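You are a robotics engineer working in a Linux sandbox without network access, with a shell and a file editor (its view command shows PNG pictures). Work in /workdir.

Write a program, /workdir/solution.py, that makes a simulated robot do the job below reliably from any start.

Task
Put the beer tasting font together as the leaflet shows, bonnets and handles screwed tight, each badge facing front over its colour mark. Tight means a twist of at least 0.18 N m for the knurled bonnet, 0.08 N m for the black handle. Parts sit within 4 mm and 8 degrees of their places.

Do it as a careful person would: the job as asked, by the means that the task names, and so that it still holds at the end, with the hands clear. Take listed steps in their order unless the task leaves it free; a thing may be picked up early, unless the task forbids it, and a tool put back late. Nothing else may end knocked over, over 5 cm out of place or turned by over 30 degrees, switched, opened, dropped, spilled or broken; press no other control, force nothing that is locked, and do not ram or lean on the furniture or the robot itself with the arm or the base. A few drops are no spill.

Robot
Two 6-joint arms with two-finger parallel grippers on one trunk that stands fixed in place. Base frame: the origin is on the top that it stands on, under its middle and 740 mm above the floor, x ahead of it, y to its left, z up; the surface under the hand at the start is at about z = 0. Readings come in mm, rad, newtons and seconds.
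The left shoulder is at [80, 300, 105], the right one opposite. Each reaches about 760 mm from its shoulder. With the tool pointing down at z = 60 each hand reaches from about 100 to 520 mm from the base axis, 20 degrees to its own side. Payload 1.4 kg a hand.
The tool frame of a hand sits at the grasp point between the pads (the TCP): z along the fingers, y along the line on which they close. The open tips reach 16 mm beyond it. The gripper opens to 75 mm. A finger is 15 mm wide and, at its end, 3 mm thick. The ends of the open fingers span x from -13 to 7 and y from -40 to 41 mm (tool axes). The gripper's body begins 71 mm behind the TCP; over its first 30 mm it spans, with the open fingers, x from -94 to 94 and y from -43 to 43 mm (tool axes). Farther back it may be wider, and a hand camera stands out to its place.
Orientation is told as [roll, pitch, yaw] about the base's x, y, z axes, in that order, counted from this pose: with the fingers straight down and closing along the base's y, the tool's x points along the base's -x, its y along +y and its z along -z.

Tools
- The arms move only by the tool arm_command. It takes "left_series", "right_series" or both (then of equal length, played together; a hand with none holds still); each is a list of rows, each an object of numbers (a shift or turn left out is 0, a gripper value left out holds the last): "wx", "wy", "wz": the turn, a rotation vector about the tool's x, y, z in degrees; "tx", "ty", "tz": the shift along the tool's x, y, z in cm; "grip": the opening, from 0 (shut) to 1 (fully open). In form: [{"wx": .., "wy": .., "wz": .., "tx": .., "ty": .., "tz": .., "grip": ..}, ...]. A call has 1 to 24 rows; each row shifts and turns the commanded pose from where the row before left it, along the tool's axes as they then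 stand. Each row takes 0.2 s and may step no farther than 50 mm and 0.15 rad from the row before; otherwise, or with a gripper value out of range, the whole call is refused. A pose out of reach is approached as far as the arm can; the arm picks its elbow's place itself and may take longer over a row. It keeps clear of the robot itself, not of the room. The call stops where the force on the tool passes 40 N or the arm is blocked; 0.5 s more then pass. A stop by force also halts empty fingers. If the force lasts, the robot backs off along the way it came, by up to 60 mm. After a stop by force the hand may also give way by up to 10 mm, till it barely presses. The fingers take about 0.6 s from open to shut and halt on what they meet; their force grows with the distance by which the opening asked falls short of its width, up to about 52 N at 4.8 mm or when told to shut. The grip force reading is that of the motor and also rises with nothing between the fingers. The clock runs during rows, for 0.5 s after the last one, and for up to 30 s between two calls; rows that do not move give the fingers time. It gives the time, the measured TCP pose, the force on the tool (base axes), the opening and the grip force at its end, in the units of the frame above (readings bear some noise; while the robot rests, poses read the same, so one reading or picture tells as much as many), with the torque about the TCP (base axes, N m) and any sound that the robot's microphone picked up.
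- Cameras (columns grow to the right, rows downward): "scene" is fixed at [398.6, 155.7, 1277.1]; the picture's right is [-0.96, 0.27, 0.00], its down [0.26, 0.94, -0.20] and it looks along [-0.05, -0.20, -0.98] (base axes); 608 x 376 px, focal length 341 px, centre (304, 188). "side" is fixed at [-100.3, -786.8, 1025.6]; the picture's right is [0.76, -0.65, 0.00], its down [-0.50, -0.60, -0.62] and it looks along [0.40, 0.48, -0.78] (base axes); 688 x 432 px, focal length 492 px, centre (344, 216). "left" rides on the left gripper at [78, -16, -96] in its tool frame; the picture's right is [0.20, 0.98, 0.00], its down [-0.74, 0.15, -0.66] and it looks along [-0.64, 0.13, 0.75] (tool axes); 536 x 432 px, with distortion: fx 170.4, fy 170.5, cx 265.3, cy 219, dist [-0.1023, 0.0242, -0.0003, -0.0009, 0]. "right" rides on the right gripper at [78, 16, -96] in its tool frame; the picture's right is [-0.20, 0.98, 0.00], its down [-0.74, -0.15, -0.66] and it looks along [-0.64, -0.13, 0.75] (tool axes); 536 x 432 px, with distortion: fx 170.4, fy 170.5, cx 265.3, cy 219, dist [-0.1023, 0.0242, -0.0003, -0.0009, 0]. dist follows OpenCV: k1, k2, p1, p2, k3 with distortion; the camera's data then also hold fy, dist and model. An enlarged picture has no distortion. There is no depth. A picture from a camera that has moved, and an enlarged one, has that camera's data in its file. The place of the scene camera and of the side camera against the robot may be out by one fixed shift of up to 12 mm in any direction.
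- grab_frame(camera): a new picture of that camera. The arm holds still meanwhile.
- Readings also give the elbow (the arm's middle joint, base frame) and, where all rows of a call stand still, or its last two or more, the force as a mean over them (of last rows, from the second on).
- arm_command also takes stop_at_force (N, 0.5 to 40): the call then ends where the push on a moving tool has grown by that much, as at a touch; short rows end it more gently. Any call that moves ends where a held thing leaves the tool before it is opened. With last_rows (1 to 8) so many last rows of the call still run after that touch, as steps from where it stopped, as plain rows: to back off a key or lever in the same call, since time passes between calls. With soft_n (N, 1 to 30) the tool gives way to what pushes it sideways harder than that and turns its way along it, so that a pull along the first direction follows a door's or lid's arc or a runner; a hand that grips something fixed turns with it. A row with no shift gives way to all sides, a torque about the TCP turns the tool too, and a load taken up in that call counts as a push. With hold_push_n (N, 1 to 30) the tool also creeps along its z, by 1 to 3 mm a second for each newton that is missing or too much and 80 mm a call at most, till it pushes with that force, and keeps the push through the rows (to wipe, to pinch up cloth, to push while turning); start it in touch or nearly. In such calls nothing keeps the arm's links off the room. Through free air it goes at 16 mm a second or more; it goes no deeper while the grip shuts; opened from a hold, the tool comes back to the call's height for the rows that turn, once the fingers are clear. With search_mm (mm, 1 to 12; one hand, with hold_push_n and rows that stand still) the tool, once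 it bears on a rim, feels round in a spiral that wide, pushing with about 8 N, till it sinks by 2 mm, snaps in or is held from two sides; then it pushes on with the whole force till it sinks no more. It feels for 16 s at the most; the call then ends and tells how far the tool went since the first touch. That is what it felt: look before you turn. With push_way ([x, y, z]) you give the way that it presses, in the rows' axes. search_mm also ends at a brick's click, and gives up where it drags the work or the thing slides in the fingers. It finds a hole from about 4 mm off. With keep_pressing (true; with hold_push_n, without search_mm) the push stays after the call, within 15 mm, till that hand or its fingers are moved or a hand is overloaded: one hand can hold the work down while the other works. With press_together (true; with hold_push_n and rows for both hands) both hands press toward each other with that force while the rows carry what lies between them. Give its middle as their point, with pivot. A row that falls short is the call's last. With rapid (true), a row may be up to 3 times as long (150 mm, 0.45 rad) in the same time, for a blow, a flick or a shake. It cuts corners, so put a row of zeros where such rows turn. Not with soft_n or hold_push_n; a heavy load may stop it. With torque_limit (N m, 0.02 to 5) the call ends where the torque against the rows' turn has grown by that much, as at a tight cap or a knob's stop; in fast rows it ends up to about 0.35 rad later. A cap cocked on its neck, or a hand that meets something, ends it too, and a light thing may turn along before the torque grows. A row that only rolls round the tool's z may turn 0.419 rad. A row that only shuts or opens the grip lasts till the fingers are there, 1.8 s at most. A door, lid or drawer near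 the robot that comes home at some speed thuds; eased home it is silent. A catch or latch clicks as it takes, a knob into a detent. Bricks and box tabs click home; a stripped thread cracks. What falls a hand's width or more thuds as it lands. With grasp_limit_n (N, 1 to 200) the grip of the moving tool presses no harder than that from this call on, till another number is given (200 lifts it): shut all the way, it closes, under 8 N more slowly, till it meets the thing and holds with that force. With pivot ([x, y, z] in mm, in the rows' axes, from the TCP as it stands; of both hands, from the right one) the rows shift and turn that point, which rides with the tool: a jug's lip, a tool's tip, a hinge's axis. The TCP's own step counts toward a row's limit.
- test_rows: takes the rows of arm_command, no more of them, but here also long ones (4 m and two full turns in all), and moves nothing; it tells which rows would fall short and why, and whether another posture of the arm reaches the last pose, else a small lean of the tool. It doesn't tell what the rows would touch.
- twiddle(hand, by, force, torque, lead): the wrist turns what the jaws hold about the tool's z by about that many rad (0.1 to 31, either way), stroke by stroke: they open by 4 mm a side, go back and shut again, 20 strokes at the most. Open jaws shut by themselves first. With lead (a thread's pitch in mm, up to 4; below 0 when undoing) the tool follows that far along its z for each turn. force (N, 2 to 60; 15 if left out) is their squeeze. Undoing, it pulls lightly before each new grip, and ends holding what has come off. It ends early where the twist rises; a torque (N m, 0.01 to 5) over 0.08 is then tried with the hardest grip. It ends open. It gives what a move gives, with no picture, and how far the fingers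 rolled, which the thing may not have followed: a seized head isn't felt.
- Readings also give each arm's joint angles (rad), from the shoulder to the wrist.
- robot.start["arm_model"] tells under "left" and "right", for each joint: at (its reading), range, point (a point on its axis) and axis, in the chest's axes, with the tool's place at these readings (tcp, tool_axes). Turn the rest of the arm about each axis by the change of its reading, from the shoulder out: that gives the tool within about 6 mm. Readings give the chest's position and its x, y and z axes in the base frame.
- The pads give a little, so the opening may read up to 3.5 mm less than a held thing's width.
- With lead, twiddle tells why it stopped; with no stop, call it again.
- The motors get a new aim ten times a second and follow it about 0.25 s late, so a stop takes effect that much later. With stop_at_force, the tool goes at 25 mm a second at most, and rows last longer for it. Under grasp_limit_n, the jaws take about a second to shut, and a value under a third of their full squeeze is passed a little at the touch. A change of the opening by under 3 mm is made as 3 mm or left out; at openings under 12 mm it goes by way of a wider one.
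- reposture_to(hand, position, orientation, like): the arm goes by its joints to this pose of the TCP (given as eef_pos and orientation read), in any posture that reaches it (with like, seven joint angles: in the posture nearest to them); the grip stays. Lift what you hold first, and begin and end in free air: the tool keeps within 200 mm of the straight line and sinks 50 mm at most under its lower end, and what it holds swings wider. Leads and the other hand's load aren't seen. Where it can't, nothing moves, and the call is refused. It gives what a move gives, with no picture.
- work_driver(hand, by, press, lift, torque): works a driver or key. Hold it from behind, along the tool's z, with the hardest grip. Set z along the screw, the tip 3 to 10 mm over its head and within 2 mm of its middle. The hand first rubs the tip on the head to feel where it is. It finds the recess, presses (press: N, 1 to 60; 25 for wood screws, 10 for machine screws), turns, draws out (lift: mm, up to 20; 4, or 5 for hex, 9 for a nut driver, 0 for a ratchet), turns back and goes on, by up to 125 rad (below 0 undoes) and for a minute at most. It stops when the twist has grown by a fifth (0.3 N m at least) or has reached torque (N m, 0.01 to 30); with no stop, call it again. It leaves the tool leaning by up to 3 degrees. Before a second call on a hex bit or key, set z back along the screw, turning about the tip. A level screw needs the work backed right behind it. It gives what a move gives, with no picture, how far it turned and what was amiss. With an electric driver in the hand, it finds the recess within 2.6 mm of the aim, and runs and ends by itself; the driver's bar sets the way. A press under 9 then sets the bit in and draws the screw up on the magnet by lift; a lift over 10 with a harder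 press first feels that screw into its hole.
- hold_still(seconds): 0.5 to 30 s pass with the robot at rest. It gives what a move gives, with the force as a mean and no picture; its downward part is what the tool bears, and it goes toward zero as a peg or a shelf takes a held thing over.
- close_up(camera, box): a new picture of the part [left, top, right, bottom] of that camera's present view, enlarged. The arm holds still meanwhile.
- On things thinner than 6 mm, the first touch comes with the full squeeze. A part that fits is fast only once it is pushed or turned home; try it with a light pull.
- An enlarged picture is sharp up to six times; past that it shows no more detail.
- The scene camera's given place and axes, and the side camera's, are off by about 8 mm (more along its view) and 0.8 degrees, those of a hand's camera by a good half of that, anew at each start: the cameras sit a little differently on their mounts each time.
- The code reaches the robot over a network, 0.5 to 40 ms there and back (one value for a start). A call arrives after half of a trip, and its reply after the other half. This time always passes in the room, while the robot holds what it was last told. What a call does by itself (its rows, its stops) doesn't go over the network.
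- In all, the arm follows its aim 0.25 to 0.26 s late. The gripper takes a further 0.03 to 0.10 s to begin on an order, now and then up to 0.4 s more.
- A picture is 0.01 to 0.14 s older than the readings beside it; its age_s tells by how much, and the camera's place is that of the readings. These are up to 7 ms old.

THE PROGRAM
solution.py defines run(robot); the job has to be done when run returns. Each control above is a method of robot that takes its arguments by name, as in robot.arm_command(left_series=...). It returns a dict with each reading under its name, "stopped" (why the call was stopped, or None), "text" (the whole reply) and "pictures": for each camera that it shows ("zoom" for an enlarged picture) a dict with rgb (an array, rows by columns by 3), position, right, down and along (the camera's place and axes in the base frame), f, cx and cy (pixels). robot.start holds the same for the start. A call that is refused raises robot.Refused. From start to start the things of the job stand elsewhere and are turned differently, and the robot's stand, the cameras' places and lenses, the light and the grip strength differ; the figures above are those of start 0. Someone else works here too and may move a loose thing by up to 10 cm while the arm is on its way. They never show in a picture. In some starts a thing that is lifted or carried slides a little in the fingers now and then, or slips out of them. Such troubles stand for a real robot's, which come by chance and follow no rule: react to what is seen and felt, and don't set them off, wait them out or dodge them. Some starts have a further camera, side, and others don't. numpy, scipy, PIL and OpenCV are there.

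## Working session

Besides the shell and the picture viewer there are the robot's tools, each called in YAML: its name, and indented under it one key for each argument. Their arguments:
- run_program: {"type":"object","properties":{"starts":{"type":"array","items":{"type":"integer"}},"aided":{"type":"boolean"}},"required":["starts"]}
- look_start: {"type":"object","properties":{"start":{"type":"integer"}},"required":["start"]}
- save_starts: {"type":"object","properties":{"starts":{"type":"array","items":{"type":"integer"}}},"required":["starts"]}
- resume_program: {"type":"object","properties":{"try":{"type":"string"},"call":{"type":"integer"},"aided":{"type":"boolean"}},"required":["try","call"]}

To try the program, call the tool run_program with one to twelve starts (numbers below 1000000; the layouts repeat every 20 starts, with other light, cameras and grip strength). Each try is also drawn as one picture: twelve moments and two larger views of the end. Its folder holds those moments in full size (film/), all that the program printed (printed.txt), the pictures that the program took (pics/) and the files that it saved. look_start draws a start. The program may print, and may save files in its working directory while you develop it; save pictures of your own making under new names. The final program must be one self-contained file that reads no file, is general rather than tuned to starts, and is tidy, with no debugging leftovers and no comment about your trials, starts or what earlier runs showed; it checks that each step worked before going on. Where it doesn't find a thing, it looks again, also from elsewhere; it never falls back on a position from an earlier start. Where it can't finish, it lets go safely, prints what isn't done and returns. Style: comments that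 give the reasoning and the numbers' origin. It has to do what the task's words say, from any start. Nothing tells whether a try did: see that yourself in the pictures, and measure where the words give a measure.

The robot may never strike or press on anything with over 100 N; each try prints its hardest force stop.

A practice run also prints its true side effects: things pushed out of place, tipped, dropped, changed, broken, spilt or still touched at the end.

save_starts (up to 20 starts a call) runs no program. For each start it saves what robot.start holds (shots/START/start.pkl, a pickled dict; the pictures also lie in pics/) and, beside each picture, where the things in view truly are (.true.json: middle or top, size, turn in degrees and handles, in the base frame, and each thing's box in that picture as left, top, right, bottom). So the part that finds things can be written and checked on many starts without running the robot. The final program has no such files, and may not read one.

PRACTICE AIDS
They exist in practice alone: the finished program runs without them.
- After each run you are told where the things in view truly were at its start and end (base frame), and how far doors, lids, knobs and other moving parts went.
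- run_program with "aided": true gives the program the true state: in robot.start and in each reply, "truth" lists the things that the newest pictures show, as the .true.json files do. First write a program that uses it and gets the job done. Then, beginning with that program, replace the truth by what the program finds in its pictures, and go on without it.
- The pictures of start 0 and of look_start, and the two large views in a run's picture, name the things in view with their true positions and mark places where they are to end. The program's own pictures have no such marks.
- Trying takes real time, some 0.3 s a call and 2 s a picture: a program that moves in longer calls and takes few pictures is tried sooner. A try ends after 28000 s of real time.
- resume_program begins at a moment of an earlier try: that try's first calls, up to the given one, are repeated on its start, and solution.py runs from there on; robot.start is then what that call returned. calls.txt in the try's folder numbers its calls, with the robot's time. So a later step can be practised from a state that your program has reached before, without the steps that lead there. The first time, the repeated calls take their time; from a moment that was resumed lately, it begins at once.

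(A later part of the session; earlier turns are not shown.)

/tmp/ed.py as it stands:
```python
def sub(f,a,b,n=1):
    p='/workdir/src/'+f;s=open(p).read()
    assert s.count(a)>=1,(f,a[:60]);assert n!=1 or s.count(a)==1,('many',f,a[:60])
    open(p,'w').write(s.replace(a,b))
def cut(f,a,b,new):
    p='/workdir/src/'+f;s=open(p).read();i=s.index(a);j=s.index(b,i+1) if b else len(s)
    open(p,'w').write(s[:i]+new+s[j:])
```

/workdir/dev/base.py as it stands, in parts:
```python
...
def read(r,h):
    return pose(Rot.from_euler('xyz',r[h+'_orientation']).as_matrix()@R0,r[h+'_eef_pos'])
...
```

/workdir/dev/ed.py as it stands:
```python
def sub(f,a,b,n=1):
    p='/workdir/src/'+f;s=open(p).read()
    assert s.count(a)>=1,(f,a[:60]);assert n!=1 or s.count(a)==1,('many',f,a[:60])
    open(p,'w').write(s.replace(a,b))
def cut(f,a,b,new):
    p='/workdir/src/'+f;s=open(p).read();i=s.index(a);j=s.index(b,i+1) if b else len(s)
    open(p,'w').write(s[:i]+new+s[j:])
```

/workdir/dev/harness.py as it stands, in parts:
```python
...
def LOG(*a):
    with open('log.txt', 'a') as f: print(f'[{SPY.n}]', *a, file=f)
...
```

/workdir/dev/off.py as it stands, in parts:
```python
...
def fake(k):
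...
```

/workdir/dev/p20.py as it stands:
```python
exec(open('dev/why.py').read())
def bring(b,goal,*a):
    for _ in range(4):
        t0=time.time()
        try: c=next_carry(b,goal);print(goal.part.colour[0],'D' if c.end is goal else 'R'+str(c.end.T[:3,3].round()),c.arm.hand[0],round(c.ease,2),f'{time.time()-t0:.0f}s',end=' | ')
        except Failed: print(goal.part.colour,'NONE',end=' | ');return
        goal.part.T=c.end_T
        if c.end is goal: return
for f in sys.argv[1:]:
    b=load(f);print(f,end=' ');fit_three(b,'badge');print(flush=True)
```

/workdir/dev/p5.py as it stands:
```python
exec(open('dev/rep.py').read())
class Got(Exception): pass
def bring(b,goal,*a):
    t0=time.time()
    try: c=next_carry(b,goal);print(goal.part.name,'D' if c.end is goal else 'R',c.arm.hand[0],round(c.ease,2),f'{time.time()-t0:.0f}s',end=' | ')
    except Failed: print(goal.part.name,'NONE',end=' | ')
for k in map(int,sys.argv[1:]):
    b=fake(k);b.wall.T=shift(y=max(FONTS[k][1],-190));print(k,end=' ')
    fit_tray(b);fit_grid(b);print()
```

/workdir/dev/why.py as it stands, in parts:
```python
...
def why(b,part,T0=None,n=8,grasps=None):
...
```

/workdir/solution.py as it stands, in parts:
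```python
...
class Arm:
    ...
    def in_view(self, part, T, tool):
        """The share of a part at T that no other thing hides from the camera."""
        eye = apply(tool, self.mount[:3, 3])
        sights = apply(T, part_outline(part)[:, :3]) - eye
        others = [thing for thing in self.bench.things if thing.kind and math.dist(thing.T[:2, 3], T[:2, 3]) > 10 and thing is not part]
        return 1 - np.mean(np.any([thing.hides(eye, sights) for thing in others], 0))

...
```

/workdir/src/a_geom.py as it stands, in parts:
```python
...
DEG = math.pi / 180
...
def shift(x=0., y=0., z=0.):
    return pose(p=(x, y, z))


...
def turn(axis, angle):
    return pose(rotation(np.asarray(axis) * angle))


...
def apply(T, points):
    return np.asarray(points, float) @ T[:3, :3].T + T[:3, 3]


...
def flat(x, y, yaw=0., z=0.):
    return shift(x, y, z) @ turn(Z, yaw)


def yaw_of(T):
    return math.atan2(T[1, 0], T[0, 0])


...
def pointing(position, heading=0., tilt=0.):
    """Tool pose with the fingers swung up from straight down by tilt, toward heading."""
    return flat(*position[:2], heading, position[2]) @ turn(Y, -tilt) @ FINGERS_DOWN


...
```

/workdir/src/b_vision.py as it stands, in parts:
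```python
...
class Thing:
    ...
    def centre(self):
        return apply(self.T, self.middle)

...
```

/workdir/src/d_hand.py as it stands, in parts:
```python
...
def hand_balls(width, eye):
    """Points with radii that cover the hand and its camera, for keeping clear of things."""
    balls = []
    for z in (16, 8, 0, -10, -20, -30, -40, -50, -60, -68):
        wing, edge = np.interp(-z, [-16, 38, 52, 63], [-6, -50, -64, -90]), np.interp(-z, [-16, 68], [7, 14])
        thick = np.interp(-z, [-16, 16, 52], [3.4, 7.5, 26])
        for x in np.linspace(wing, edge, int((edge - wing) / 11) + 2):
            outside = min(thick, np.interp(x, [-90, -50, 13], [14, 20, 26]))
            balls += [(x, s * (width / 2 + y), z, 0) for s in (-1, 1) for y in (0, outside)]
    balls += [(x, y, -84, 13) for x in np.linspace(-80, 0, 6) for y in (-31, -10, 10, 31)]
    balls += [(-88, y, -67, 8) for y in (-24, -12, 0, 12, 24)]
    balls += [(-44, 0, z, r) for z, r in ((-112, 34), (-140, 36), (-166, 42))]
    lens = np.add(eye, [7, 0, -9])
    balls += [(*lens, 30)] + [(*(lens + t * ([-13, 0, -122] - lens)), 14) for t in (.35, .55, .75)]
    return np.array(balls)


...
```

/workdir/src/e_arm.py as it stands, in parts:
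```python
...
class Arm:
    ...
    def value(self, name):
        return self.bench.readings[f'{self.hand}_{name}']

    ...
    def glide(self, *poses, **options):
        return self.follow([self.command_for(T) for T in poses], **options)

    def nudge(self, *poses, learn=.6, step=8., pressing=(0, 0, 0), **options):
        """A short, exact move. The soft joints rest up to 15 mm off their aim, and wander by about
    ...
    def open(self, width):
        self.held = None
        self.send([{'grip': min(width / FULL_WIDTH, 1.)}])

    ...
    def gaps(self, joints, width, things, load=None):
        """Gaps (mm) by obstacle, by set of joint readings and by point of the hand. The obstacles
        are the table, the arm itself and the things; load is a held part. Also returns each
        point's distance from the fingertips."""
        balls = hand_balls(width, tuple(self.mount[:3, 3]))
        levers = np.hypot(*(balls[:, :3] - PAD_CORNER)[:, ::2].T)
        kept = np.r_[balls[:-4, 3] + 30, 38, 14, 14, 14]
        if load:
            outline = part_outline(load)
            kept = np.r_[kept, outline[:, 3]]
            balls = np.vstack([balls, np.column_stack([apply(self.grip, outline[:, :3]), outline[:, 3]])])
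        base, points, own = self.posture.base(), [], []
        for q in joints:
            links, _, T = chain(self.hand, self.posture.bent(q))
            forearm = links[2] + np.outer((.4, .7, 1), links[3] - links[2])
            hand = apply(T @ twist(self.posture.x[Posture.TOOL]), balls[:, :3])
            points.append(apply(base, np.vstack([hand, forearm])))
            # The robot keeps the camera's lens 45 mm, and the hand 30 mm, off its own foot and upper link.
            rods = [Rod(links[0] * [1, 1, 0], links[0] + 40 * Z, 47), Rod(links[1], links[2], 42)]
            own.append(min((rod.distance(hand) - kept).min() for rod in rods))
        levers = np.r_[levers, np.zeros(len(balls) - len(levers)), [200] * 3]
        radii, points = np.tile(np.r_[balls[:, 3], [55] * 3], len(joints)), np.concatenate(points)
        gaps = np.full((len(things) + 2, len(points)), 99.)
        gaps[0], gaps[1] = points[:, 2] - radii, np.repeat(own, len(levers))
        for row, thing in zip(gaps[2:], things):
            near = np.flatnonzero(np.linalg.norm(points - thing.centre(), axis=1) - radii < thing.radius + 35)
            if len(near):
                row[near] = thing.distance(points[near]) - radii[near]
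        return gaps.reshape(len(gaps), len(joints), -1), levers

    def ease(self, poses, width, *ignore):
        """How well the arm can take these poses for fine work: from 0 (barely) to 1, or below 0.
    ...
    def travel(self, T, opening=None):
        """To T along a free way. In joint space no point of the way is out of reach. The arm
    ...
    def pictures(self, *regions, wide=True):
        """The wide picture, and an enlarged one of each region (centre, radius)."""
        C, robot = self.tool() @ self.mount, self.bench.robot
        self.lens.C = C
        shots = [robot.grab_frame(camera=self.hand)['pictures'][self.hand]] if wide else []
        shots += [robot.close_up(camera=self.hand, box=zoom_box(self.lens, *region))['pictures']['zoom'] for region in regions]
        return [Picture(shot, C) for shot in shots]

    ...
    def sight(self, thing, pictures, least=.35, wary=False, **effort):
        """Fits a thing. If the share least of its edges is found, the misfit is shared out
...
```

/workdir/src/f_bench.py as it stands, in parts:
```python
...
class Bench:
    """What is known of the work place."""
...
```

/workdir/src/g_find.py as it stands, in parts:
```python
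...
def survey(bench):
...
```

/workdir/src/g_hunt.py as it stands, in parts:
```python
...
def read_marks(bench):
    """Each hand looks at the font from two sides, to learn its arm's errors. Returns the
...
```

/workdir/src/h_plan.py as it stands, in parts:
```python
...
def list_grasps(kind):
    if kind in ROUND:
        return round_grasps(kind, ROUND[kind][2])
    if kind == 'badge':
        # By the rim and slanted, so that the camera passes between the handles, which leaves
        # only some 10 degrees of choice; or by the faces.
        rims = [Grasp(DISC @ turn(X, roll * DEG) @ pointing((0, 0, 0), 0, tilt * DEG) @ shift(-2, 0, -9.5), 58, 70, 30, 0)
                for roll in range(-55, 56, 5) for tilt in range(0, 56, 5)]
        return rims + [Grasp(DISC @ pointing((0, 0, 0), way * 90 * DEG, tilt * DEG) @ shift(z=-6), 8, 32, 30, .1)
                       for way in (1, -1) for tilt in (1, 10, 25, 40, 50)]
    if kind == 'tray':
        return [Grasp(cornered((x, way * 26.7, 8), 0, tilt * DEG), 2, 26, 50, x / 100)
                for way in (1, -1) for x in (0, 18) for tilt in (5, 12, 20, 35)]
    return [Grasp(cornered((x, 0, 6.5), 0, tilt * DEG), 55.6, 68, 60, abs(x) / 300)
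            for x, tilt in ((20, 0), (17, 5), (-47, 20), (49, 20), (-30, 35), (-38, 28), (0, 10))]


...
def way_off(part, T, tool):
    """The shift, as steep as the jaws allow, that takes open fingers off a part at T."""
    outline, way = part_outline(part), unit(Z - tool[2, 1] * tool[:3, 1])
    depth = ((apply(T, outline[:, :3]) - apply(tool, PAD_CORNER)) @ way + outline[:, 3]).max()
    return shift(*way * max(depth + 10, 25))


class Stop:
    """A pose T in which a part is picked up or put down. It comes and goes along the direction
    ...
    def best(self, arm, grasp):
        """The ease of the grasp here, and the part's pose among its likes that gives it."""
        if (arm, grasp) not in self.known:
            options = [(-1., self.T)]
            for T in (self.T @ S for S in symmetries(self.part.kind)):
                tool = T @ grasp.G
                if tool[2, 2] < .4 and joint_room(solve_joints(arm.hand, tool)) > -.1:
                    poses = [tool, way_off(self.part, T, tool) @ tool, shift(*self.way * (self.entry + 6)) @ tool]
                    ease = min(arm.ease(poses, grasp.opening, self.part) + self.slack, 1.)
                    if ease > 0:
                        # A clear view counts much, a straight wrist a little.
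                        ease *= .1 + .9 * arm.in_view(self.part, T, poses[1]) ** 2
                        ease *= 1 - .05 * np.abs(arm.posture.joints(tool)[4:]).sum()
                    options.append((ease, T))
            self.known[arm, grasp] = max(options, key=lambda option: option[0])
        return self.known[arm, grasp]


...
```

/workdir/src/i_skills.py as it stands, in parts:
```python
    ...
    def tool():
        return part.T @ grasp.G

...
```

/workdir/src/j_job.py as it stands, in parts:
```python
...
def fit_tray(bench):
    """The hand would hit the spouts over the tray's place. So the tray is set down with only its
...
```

View /tmp/a.png

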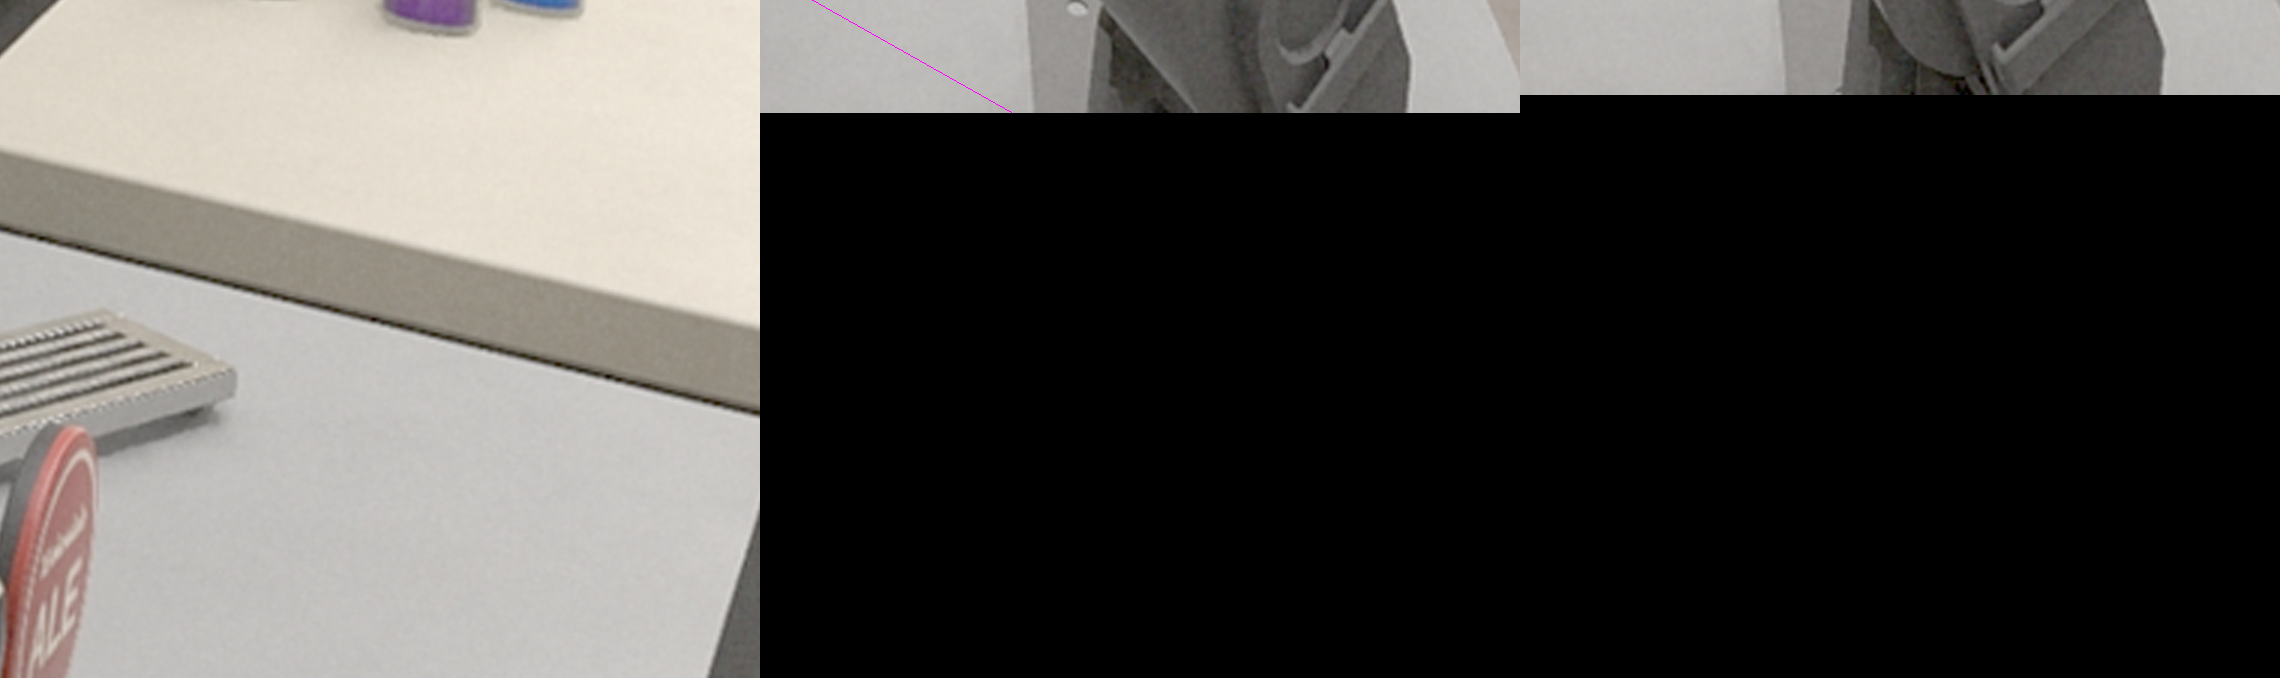

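```bash
cd /workdir && cat > dev/e21.py <<'E'

def experiment(robot):
    b = Bench(robot); survey(b); b.marks = read_marks(b)
    R = b.arms['right']
    for tilt, roll in ((90, 0), (90, 45), (90, -45), (72, 0)):
        T = pointing((400, -150 - 0, 0), 0, tilt * DEG) @ turn(Z, roll * DEG)
        T = flat(60, -300, 20 * DEG) @ pointing((215, 0, 0), 25 * DEG, tilt * DEG) @ turn(Z, roll * DEG)
        for yaw, out in itertools.product((45, 55, 65, 35), (380, 350, 410)):
            T = flat(60, -300, yaw * DEG) @ pointing((out, 0, 0), 0, tilt * DEG) @ turn(Z, roll * DEG)
            T = shift(z=40 - apply(T, R.mount[:3, 3] + [14, 0, -17])[2]) @ T
            if R.ease([T], 0) > 0: break
        else:
            LOG('none', tilt, roll); continue
        R.travel(shift(z=60) @ T, 0)
        R.sight(b.font, R.pictures((b.font.centre(), 180)))
        R.nudge(T); R.nudge(T)
        for h in range(36, 0, -4):
            R.nudge(shift(z=h - 40) @ T, learn=0)
            LOG(tilt, roll, 'aim', h, 'is', apply(R.tool(), R.mount[:3, 3] + [14, 0, -17])[2].round(1), R.value('force'))
        R.glide(shift(z=60) @ T)
E
./mk dev/e21.py
```

```text
(no output)
```

run_program:
  starts: [0]
  aided: true

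```text
start 0: the program ran to its end; ended at 160 s after 110 calls; force stops 0; side effects: none; picture: runs/044_start0/film.png
truly, at the start (base frame, mm): ball pin middle [359.0, 50.0, 43.0], turned -86.0 degrees; nylon washer middle [357.0, 95.0, 21.0], turned -86.0 degrees; yellow beer badge middle [338.0, -428.0, 48.0], turned -89.0 degrees; ball pin middle [434.0, 55.0, 43.0], turned -86.0 degrees; nylon washer middle [432.0, 100.0, 21.0], turned -86.0 degrees; blue beer badge middle [413.0, -427.0, 48.0], turned -89.0 degrees; ball pin middle [509.0, 60.0, 43.0], turned -86.0 degrees; nylon washer middle [506.0, 105.0, 21.0], turned -86.0 degrees; red beer badge middle [263.0, -429.0, 48.0], turned -89.0 degrees; narrow drip tray middle [361.0, 325.0, 11.0], turned 136.0 degrees; drip grid middle [372.0, -618.0, 7.0], turned -114.0 degrees; knurled bonnet middle [354.0, 139.0, 18.0], turned -86.0 degrees; black handle middle [262.0, -356.0, 48.0], turned -89.0 degrees; knurled bonnet middle [411.0, 161.0, 18.0], turned -167.0 degrees; black handle middle [337.0, -355.0, 48.0], turned -89.0 degrees; knurled bonnet middle [504.0, 149.0, 18.0], turned -86.0 degrees
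truly, at the end (base frame, mm): ball pin middle [359.0, 50.0, 43.0], turned -86.0 degrees; nylon washer middle [357.0, 95.0, 21.0], turned -86.0 degrees; yellow beer badge middle [338.0, -428.0, 48.0], turned -89.0 degrees; ball pin middle [434.0, 55.0, 43.0], turned -86.0 degrees; nylon washer middle [432.0, 100.0, 21.0], turned -86.0 degrees; blue beer badge middle [413.0, -427.0, 48.0], turned -89.0 degrees; ball pin middle [509.0, 60.0, 43.0], turned -86.0 degrees; nylon washer middle [506.0, 105.0, 21.0], turned -86.0 degrees; red beer badge middle [263.0, -429.0, 48.0], turned -89.0 degrees; narrow drip tray middle [361.0, 325.0, 11.0], turned 136.0 degrees; drip grid middle [372.0, -618.0, 7.0], turned -114.0 degrees; knurled bonnet middle [354.0, 139.0, 18.0], turned -86.0 degrees; black handle middle [262.0, -356.0, 48.0], turned -89.0 degrees; knurled bonnet middle [411.0, 161.0, 18.0], turned -167.0 degrees; black handle middle [337.0, -355.0, 48.0], turned -89.0 degrees; knurled bonnet middle [504.0, 149.0, 18.0], turned -86.0 degrees
```

```bash
cd /workdir && ./mk; grep -E "aim|none|stopped|Error" runs/044_start0/log.txt
```

```text
[55] 90 0 aim 36 is 36.7 [-1.5, 0.9, 2.3]
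[56] 90 0 aim 32 is 32.0 [-1.0, 1.3, 1.9]
[57] 90 0 aim 28 is 28.3 [0.2, -0.7, 4.1]
[58] 90 0 aim 24 is 24.5 [-0.2, 0.0, 2.1]
[59] 90 0 aim 20 is 20.6 [-0.7, -0.3, 2.3]
[60] 90 0 aim 16 is 16.3 [-0.3, 1.1, 3.0]
[61] 90 0 aim 12 is 11.8 [0.1, 0.3, 3.8]
[62] 90 0 aim 8 is 8.5 [-4.8, -1.5, 4.0]
[63] 90 0 aim 4 is 8.3 [-2.2, -1.6, 5.3]
[70] 90 45 aim 36 is 35.4 [-0.2, -0.6, 3.5]
[71] 90 45 aim 32 is 32.1 [-0.6, 0.0, 1.3]
[72] 90 45 aim 28 is 29.8 [-1.0, -1.5, 4.9]
[73] 90 45 aim 24 is 26.9 [-0.6, 0.3, 1.1]
[74] 90 45 aim 20 is 27.0 [-0.4, 0.3, 1.0]
[75] 90 45 aim 16 is 25.9 [-0.9, -0.7, 0.3]
[76] 90 45 aim 12 is 25.9 [0.4, -0.4, 0.1]
[77] 90 45 aim 8 is 24.3 [-0.6, -1.1, 1.0]
[78] 90 45 aim 4 is 24.3 [-0.9, -1.1, 1.2]
[86] 90 -45 aim 36 is 40.7 [2.5, 2.2, 0.1]
[87] 90 -45 aim 32 is 36.1 [-1.8, -2.0, 5.3]
[88] 90 -45 aim 28 is 32.3 [0.7, 0.0, 2.5]
[89] 90 -45 aim 24 is 28.1 [-0.4, -0.7, 3.0]
[90] 90 -45 aim 20 is 23.5 [-0.9, 0.2, 2.7]
[91] 90 -45 aim 16 is 20.4 [0.3, 0.6, 5.1]
[92] 90 -45 aim 12 is 18.5 [-1.9, -0.4, 4.3]
[93] 90 -45 aim 8 is 17.8 [-0.8, -1.5, 9.6]
[94] 90 -45 aim 4 is 17.7 [0.8, -1.4, -3.0]
[101] 72 0 aim 36 is 36.0 [0.3, 1.3, -1.5]
[102] 72 0 aim 32 is 35.4 [-0.8, 0.9, 1.4]
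[103] 72 0 aim 28 is 29.3 [-0.7, 0.4, 1.6]
[104] 72 0 aim 24 is 25.4 [-1.0, 0.7, 2.0]
[105] 72 0 aim 20 is 21.9 [-0.5, 1.4, 2.5]
[106] 72 0 aim 16 is 18.2 [-2.6, -3.4, 3.2]
[107] 72 0 aim 12 is 14.2 [-1.2, 0.5, 1.3]
[108] 72 0 aim 8 is 10.5 [-0.1, 0.4, 2.4]
[109] 72 0 aim 4 is 9.8 [-4.7, -3.9, 12.3]
```

```bash
cd /workdir && python - <<'E'
exec(open('/workdir/dev/ed.py').read())
sub('d_hand.py','''    lens = np.add(eye, [7, 0, -9])
    balls += [(*lens, 30)] + [(*(lens + t * ([-13, 0, -122] - lens)), 14) for t in (.35, .55, .75)]''',
'''    # The camera is a cube of 20 mm behind its lens, on a thin bar.
    lens = np.add(eye, [11, 0, -13])
    balls += [(*lens, 22)] + [(*(lens + t * ([-13, 0, -122] - lens)), 12) for t in (.28, .48, .7)]''')
sub('e_arm.py','balls[:-4, 3] + 30, 38, 14, 14, 14]','balls[:-4, 3] + 30, 39, 14, 14, 14]')
E
./mk; export OMP_NUM_THREADS=1; python dev/p20.py 041_start79/ck1271.pkl 041_start63/ck1529.pkl 041_start78/ck1285.pkl & python dev/p20.py 040_start54/ck1218.pkl 040_start57/ck1137.pkl 040_start41/ck1209.pkl > /tmp/o2; wait; cat /tmp/o2
```

```text
041_start79/ck1271.pkl y D r 0.69 2s | b D r 0.59 2s | r D r 0.75 2s | 
041_start63/ck1529.pkl y D r 0.56 2s | r D r 0.76 2s | b D r 0.58 2s | 
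041_start78/ck1285.pkl y D r 0.86 2s | b D r 0.93 2s | r D r 0.74 2s | 
040_start54/ck1218.pkl y D r 0.59 2s | b D r 0.55 2s | r D r 0.79 3s | 
040_start57/ck1137.pkl y D r 0.6 2s | b D r 0.51 2s | r D r 0.71 2s | 
040_start41/ck1209.pkl y D r 0.93 3s | b D r 0.94 2s | r D r 0.82 2s | 
```

```bash
cd /workdir && python - <<'E'
exec(open('/workdir/dev/ed.py').read())
sub('h_plan.py','''                    poses = [tool, way_off(self.part, T, tool) @ tool, shift(*self.way * (self.entry + 6)) @ tool]
''','''                    lift = shift(*self.way * (self.entry + 6))
                    poses = [tool, way_off(self.part, T, tool) @ tool, lift @ tool]
''')
sub('h_plan.py','''arm.in_view(self.part, T, poses[1]) ** 2''','''arm.in_view(self.part, T, poses[1]) * arm.in_view(self.part, lift @ T, poses[2])''')
E
./mk; export OMP_NUM_THREADS=1; python dev/p20.py 041_start79/ck1271.pkl 041_start63/ck1529.pkl & python dev/p20.py 040_start54/ck1218.pkl 040_start57/ck1137.pkl > /tmp/o2; wait; cat /tmp/o2; ./par dev/p5.py | cut -c1-42 | paste - - ; python -m pyflakes solution.py 2>/dev/null | head
```

```text
041_start79/ck1271.pkl y D r 0.52 2s | b D r 0.59 2s | r D r 0.75 2s | 
041_start63/ck1529.pkl y D r 0.56 3s | r D r 0.76 3s | b D r 0.58 3s | 
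040_start54/ck1218.pkl y D r 0.56 3s | b D r 0.55 2s | r D r 0.79 3s | 
040_start57/ck1137.pkl y D r 0.6 3s | b D r 0.51 2s | r D r 0.57 2s | 
0 tray D l 0.89 0s | grid D r 0.91 0s | 	1 tray D l 0.89 0s | grid D r 0.72 0s | 
2 tray D l 0.74 0s | grid D r 0.66 0s | 	3 tray D l 0.89 0s | grid D r 0.72 0s | 
4 tray R l 0.95 2s | grid D r 0.94 0s | 	5 tray D l 0.84 0s | grid D r 0.94 0s | 
6 tray D l 0.89 0s | grid D r 0.94 0s | 	7 tray D l 0.89 0s | grid D r 0.93 0s | 
8 tray D l 0.9 0s | grid D r 0.94 0s | 	9 tray D l 0.84 0s | grid D r 0.72 0s | 
10 tray D l 0.89 0s | grid D r 0.94 0s | 	11 tray D l 0.9 0s | grid D r 0.75 0s | 
12 tray D l 0.84 0s | grid D r 0.94 0s | 	13 tray D l 0.88 0s | grid D r 0.94 0s | 
14 tray D l 0.84 0s | grid D r 0.93 0s | 	15 tray D l 0.89 0s | grid D r 0.94 0s | 
16 tray D l 0.88 0s | grid D r 0.72 0s | 	17 tray R l 1.0 1s | grid D r 0.94 0s | 
18 tray D l 0.9 0s | grid D r 0.71 0s | 	19 tray D l 0.89 0s | grid D r 0.92 0s | 
```

```bash
cd /workdir && cat > dev/p23.py <<'E'
exec(open('dev/why.py').read())
def bring(b,goal,*a):
    part=goal.part;G=list_grasps(part.kind);st=Stop(part,part.T,16)
    print(part.T[:3,3].round(),round(yaw_of(part.T)/DEG))
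    for arm in b.arms.values(): print(arm.hand,[(round(float(st.best(arm,g)[0]),2),round(float(goal.best(arm,g)[0]),2)) for g in G])
    why(b,part,goal.T,4); why(b,part,part.T,4)
for k in map(int,sys.argv[1:]):
    b=fake(k);b.wall.T=shift(y=max(FONTS[k][1],-190));print(k,end=' ')
    fit_tray(b)
E
python dev/p23.py 4 17
```

```text
4 [264. 306.   0.] 180
left [(0.53, -1.0), (-1.0, -1.0), (-1.0, -1.0), (-1.0, -1.0), (0.99, -1.0), (0.8, -1.0), (-0.16, -1.0), (-1.0, -1.0), (0.95, -1.0), (-0.1, -1.0), (-1.0, 0.84), (-1.0, 0.74), (1.0, -1.0), (0.99, -1.0), (0.3, 0.11), (-0.13, 0.75)]
right [(-1.0, 0.88), (-1.0, 0.81), (-1.0, 0.74), (-1.0, -0.13), (-1.0, 0.66), (-1.0, 0.82), (-1.0, 0.78), (-1.0, 0.65), (-1.0, -1.0), (-1.0, -1.0), (-1.0, -1.0), (-1.0, -1.0), (-1.0, 0.31), (-1.0, -1.0), (-1.0, -1.0), (-1.0, -1.0)]
0.92 right 0 z [ 0.  0. -1.] font pose 0 lever 103 gap 14.2 room 0.43
0.86 left 10 z [-0.  -0.4 -0.9] font pose 0 lever 107 gap 14.2 room 0.32
0.86 right 5 z [ 0.   0.1 -1. ] font pose 0 lever 100 gap 13.3 room 0.49
0.85 right 1 z [ 0.   0.1 -1. ] font pose 0 lever 103 gap 13.5 room 0.48
2.22 left 12 z [ 0.1 -0.  -1. ] self pose 0 lever 128 gap 32.7 room 0.6
1.85 left 4 z [ 0.1 -0.  -1. ] self pose 0 lever 128 gap 28.1 room 0.6
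1.21 left 13 z [ 0.2 -0.  -1. ] self pose 0 lever 128 gap 20.2 room 0.7
0.95 left 8 z [ 0.1 -0.  -1. ] self pose 0 lever 128 gap 16.9 room 0.59
17 [259. 275.   0.] 168
left [(0.5, -1.0), (-1.0, -1.0), (-1.0, -1.0), (-1.0, -1.0), (0.99, -1.0), (0.76, -1.0), (-0.17, -1.0), (-1.0, -1.0), (0.5, -1.0), (-1.0, -1.0), (-1.0, 0.77), (-1.0, 0.72), (1.0, -1.0), (0.75, -1.0), (-0.18, 0.81), (-1.0, 0.69)]
right [(-1.0, 0.78), (-1.0, 0.86), (-1.0, 0.81), (-1.0, 0.7), (-1.0, 0.68), (-1.0, 0.74), (-1.0, 0.82), (-1.0, 0.72), (-1.0, -1.0), (-1.0, -1.0), (-1.0, -1.0), (-1.0, -1.0), (-1.0, -1.0), (-1.0, -1.0), (-1.0, -1.0), (-1.0, -1.0)]
0.91 right 1 z [ 0.   0.3 -1. ] font pose 0 lever 103 gap 14.1 room 0.58
0.87 right 6 z [ 0.   0.4 -0.9] font pose 0 lever 100 gap 13.4 room 0.68
0.86 right 2 z [ 0.   0.4 -0.9] font pose 0 lever 107 gap 14.2 room 0.65
0.83 left 14 z [-0.  -0.3 -1. ] font pose 0 lever 103 gap 13.2 room 0.3
1.81 left 4 z [ 0.1 -0.  -1. ] self pose 0 lever 128 gap 27.6 room 0.6
1.81 left 12 z [ 0.1 -0.  -1. ] self pose 0 lever 128 gap 27.6 room 0.6
0.77 left 5 z [ 0.2 -0.  -1. ] self pose 0 lever 128 gap 14.6 room 0.7
0.75 left 13 z [ 0.2 -0.  -1. ] self pose 0 lever 128 gap 14.4 room 0.7
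```

```bash
cd /workdir && python - <<'E'
exec(open('/workdir/dev/ed.py').read())
sub('d_hand.py','''    lens = np.add(eye, [11, 0, -13])
    balls += [(*lens, 22)] + [(*(lens + t * ([-13, 0, -122] - lens)), 12) for t in (.28, .48, .7)]''',
'''    cube = np.add(eye, [11, 0, -13])
    balls += [(*eye, 4), (*cube, 22)] + [(*(cube + t * ([-13, 0, -122] - cube)), 12) for t in (.28, .48, .7)]''')
sub('e_arm.py','balls[:-4, 3] + 30, 39, 14, 14, 14]','balls[:-5, 3] + 30, 45, 22, 12, 12, 12]')
sub('h_plan.py','for x in (0, 18) for tilt in (5, 12, 20, 35)]','for x in (0, 9, 18, 27) for tilt in (5, 12, 16, 20, 27, 35)]')
E
./mk; ./par dev/p5.py | cut -c1-42 | paste - - ; sed -i 's/    for arm in b.arms.values(): print(arm.hand.*/    c=next_carry(b,goal);print(untwist(c.grasp.G).round(1),c.grasp.cost,c.ease)/; s/    why(b,part,goal.T,4).*//' dev/p23.py; python dev/p23.py 4 17 0 2
```

```text
0 tray D l 0.89 0s | grid D r 0.91 0s | 	1 tray D l 0.89 0s | grid D r 0.72 0s | 
2 tray D l 0.74 0s | grid D r 0.66 0s | 	3 tray D l 0.89 0s | grid D r 0.72 0s | 
4 tray D l 0.87 0s | grid D r 0.94 0s | 	5 tray D l 0.84 0s | grid D r 0.94 0s | 
6 tray D l 0.89 0s | grid D r 0.94 0s | 	7 tray D l 0.89 0s | grid D r 0.93 0s | 
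8 tray D l 0.9 0s | grid D r 0.94 0s | 	9 tray D l 0.84 0s | grid D r 0.72 0s | 
10 tray D l 0.89 0s | grid D r 0.94 0s | 	11 tray D l 0.9 0s | grid D r 0.75 0s | 
12 tray D l 0.84 0s | grid D r 0.94 0s | 	13 tray D l 0.88 0s | grid D r 0.94 0s | 
14 tray D l 0.84 0s | grid D r 0.93 0s | 	15 tray D l 0.89 0s | grid D r 0.94 0s | 
16 tray D l 0.88 0s | grid D r 0.72 0s | 	17 tray D l 0.85 0s | grid D r 0.94 0s | 
18 tray D l 0.9 0s | grid D r 0.71 0s | 	19 tray D l 0.89 0s | grid D r 0.92 0s | 
4 [264. 306.   0.] 180
[ 26.  -26.7  25.4   0.    2.7   0. ] 0.27 0.8719886338500474
17 [259. 275.   0.] 168
[ 20.3 -26.7  25.3   0.    2.9   0. ] 0.18 0.8493493464191334
0 [361. 325.   0.] 136
[  3.5 -26.7  25.1   0.    2.9   0. ] 0.0 0.8852724056231622
2 [336. 164.   0.] 10
[ -3.4 -26.7  25.1   0.    2.5   0. ] 0.0 0.7445798091143114
```

```bash
cd /workdir && sed -i 's/for x in (0, 9, 18, 27) for tilt/for x in (0, 9, 18) for tilt/' src/h_plan.py && ./mk && python dev/p23.py 4 17
```

```text
4 [264. 306.   0.] 180
[ 17.  -26.7  25.4   0.    2.7   0. ] 0.18 0.6900085036398442
17 [259. 275.   0.] 168
[ 20.3 -26.7  25.3   0.    2.9   0. ] 0.18 0.8493493464191334
```

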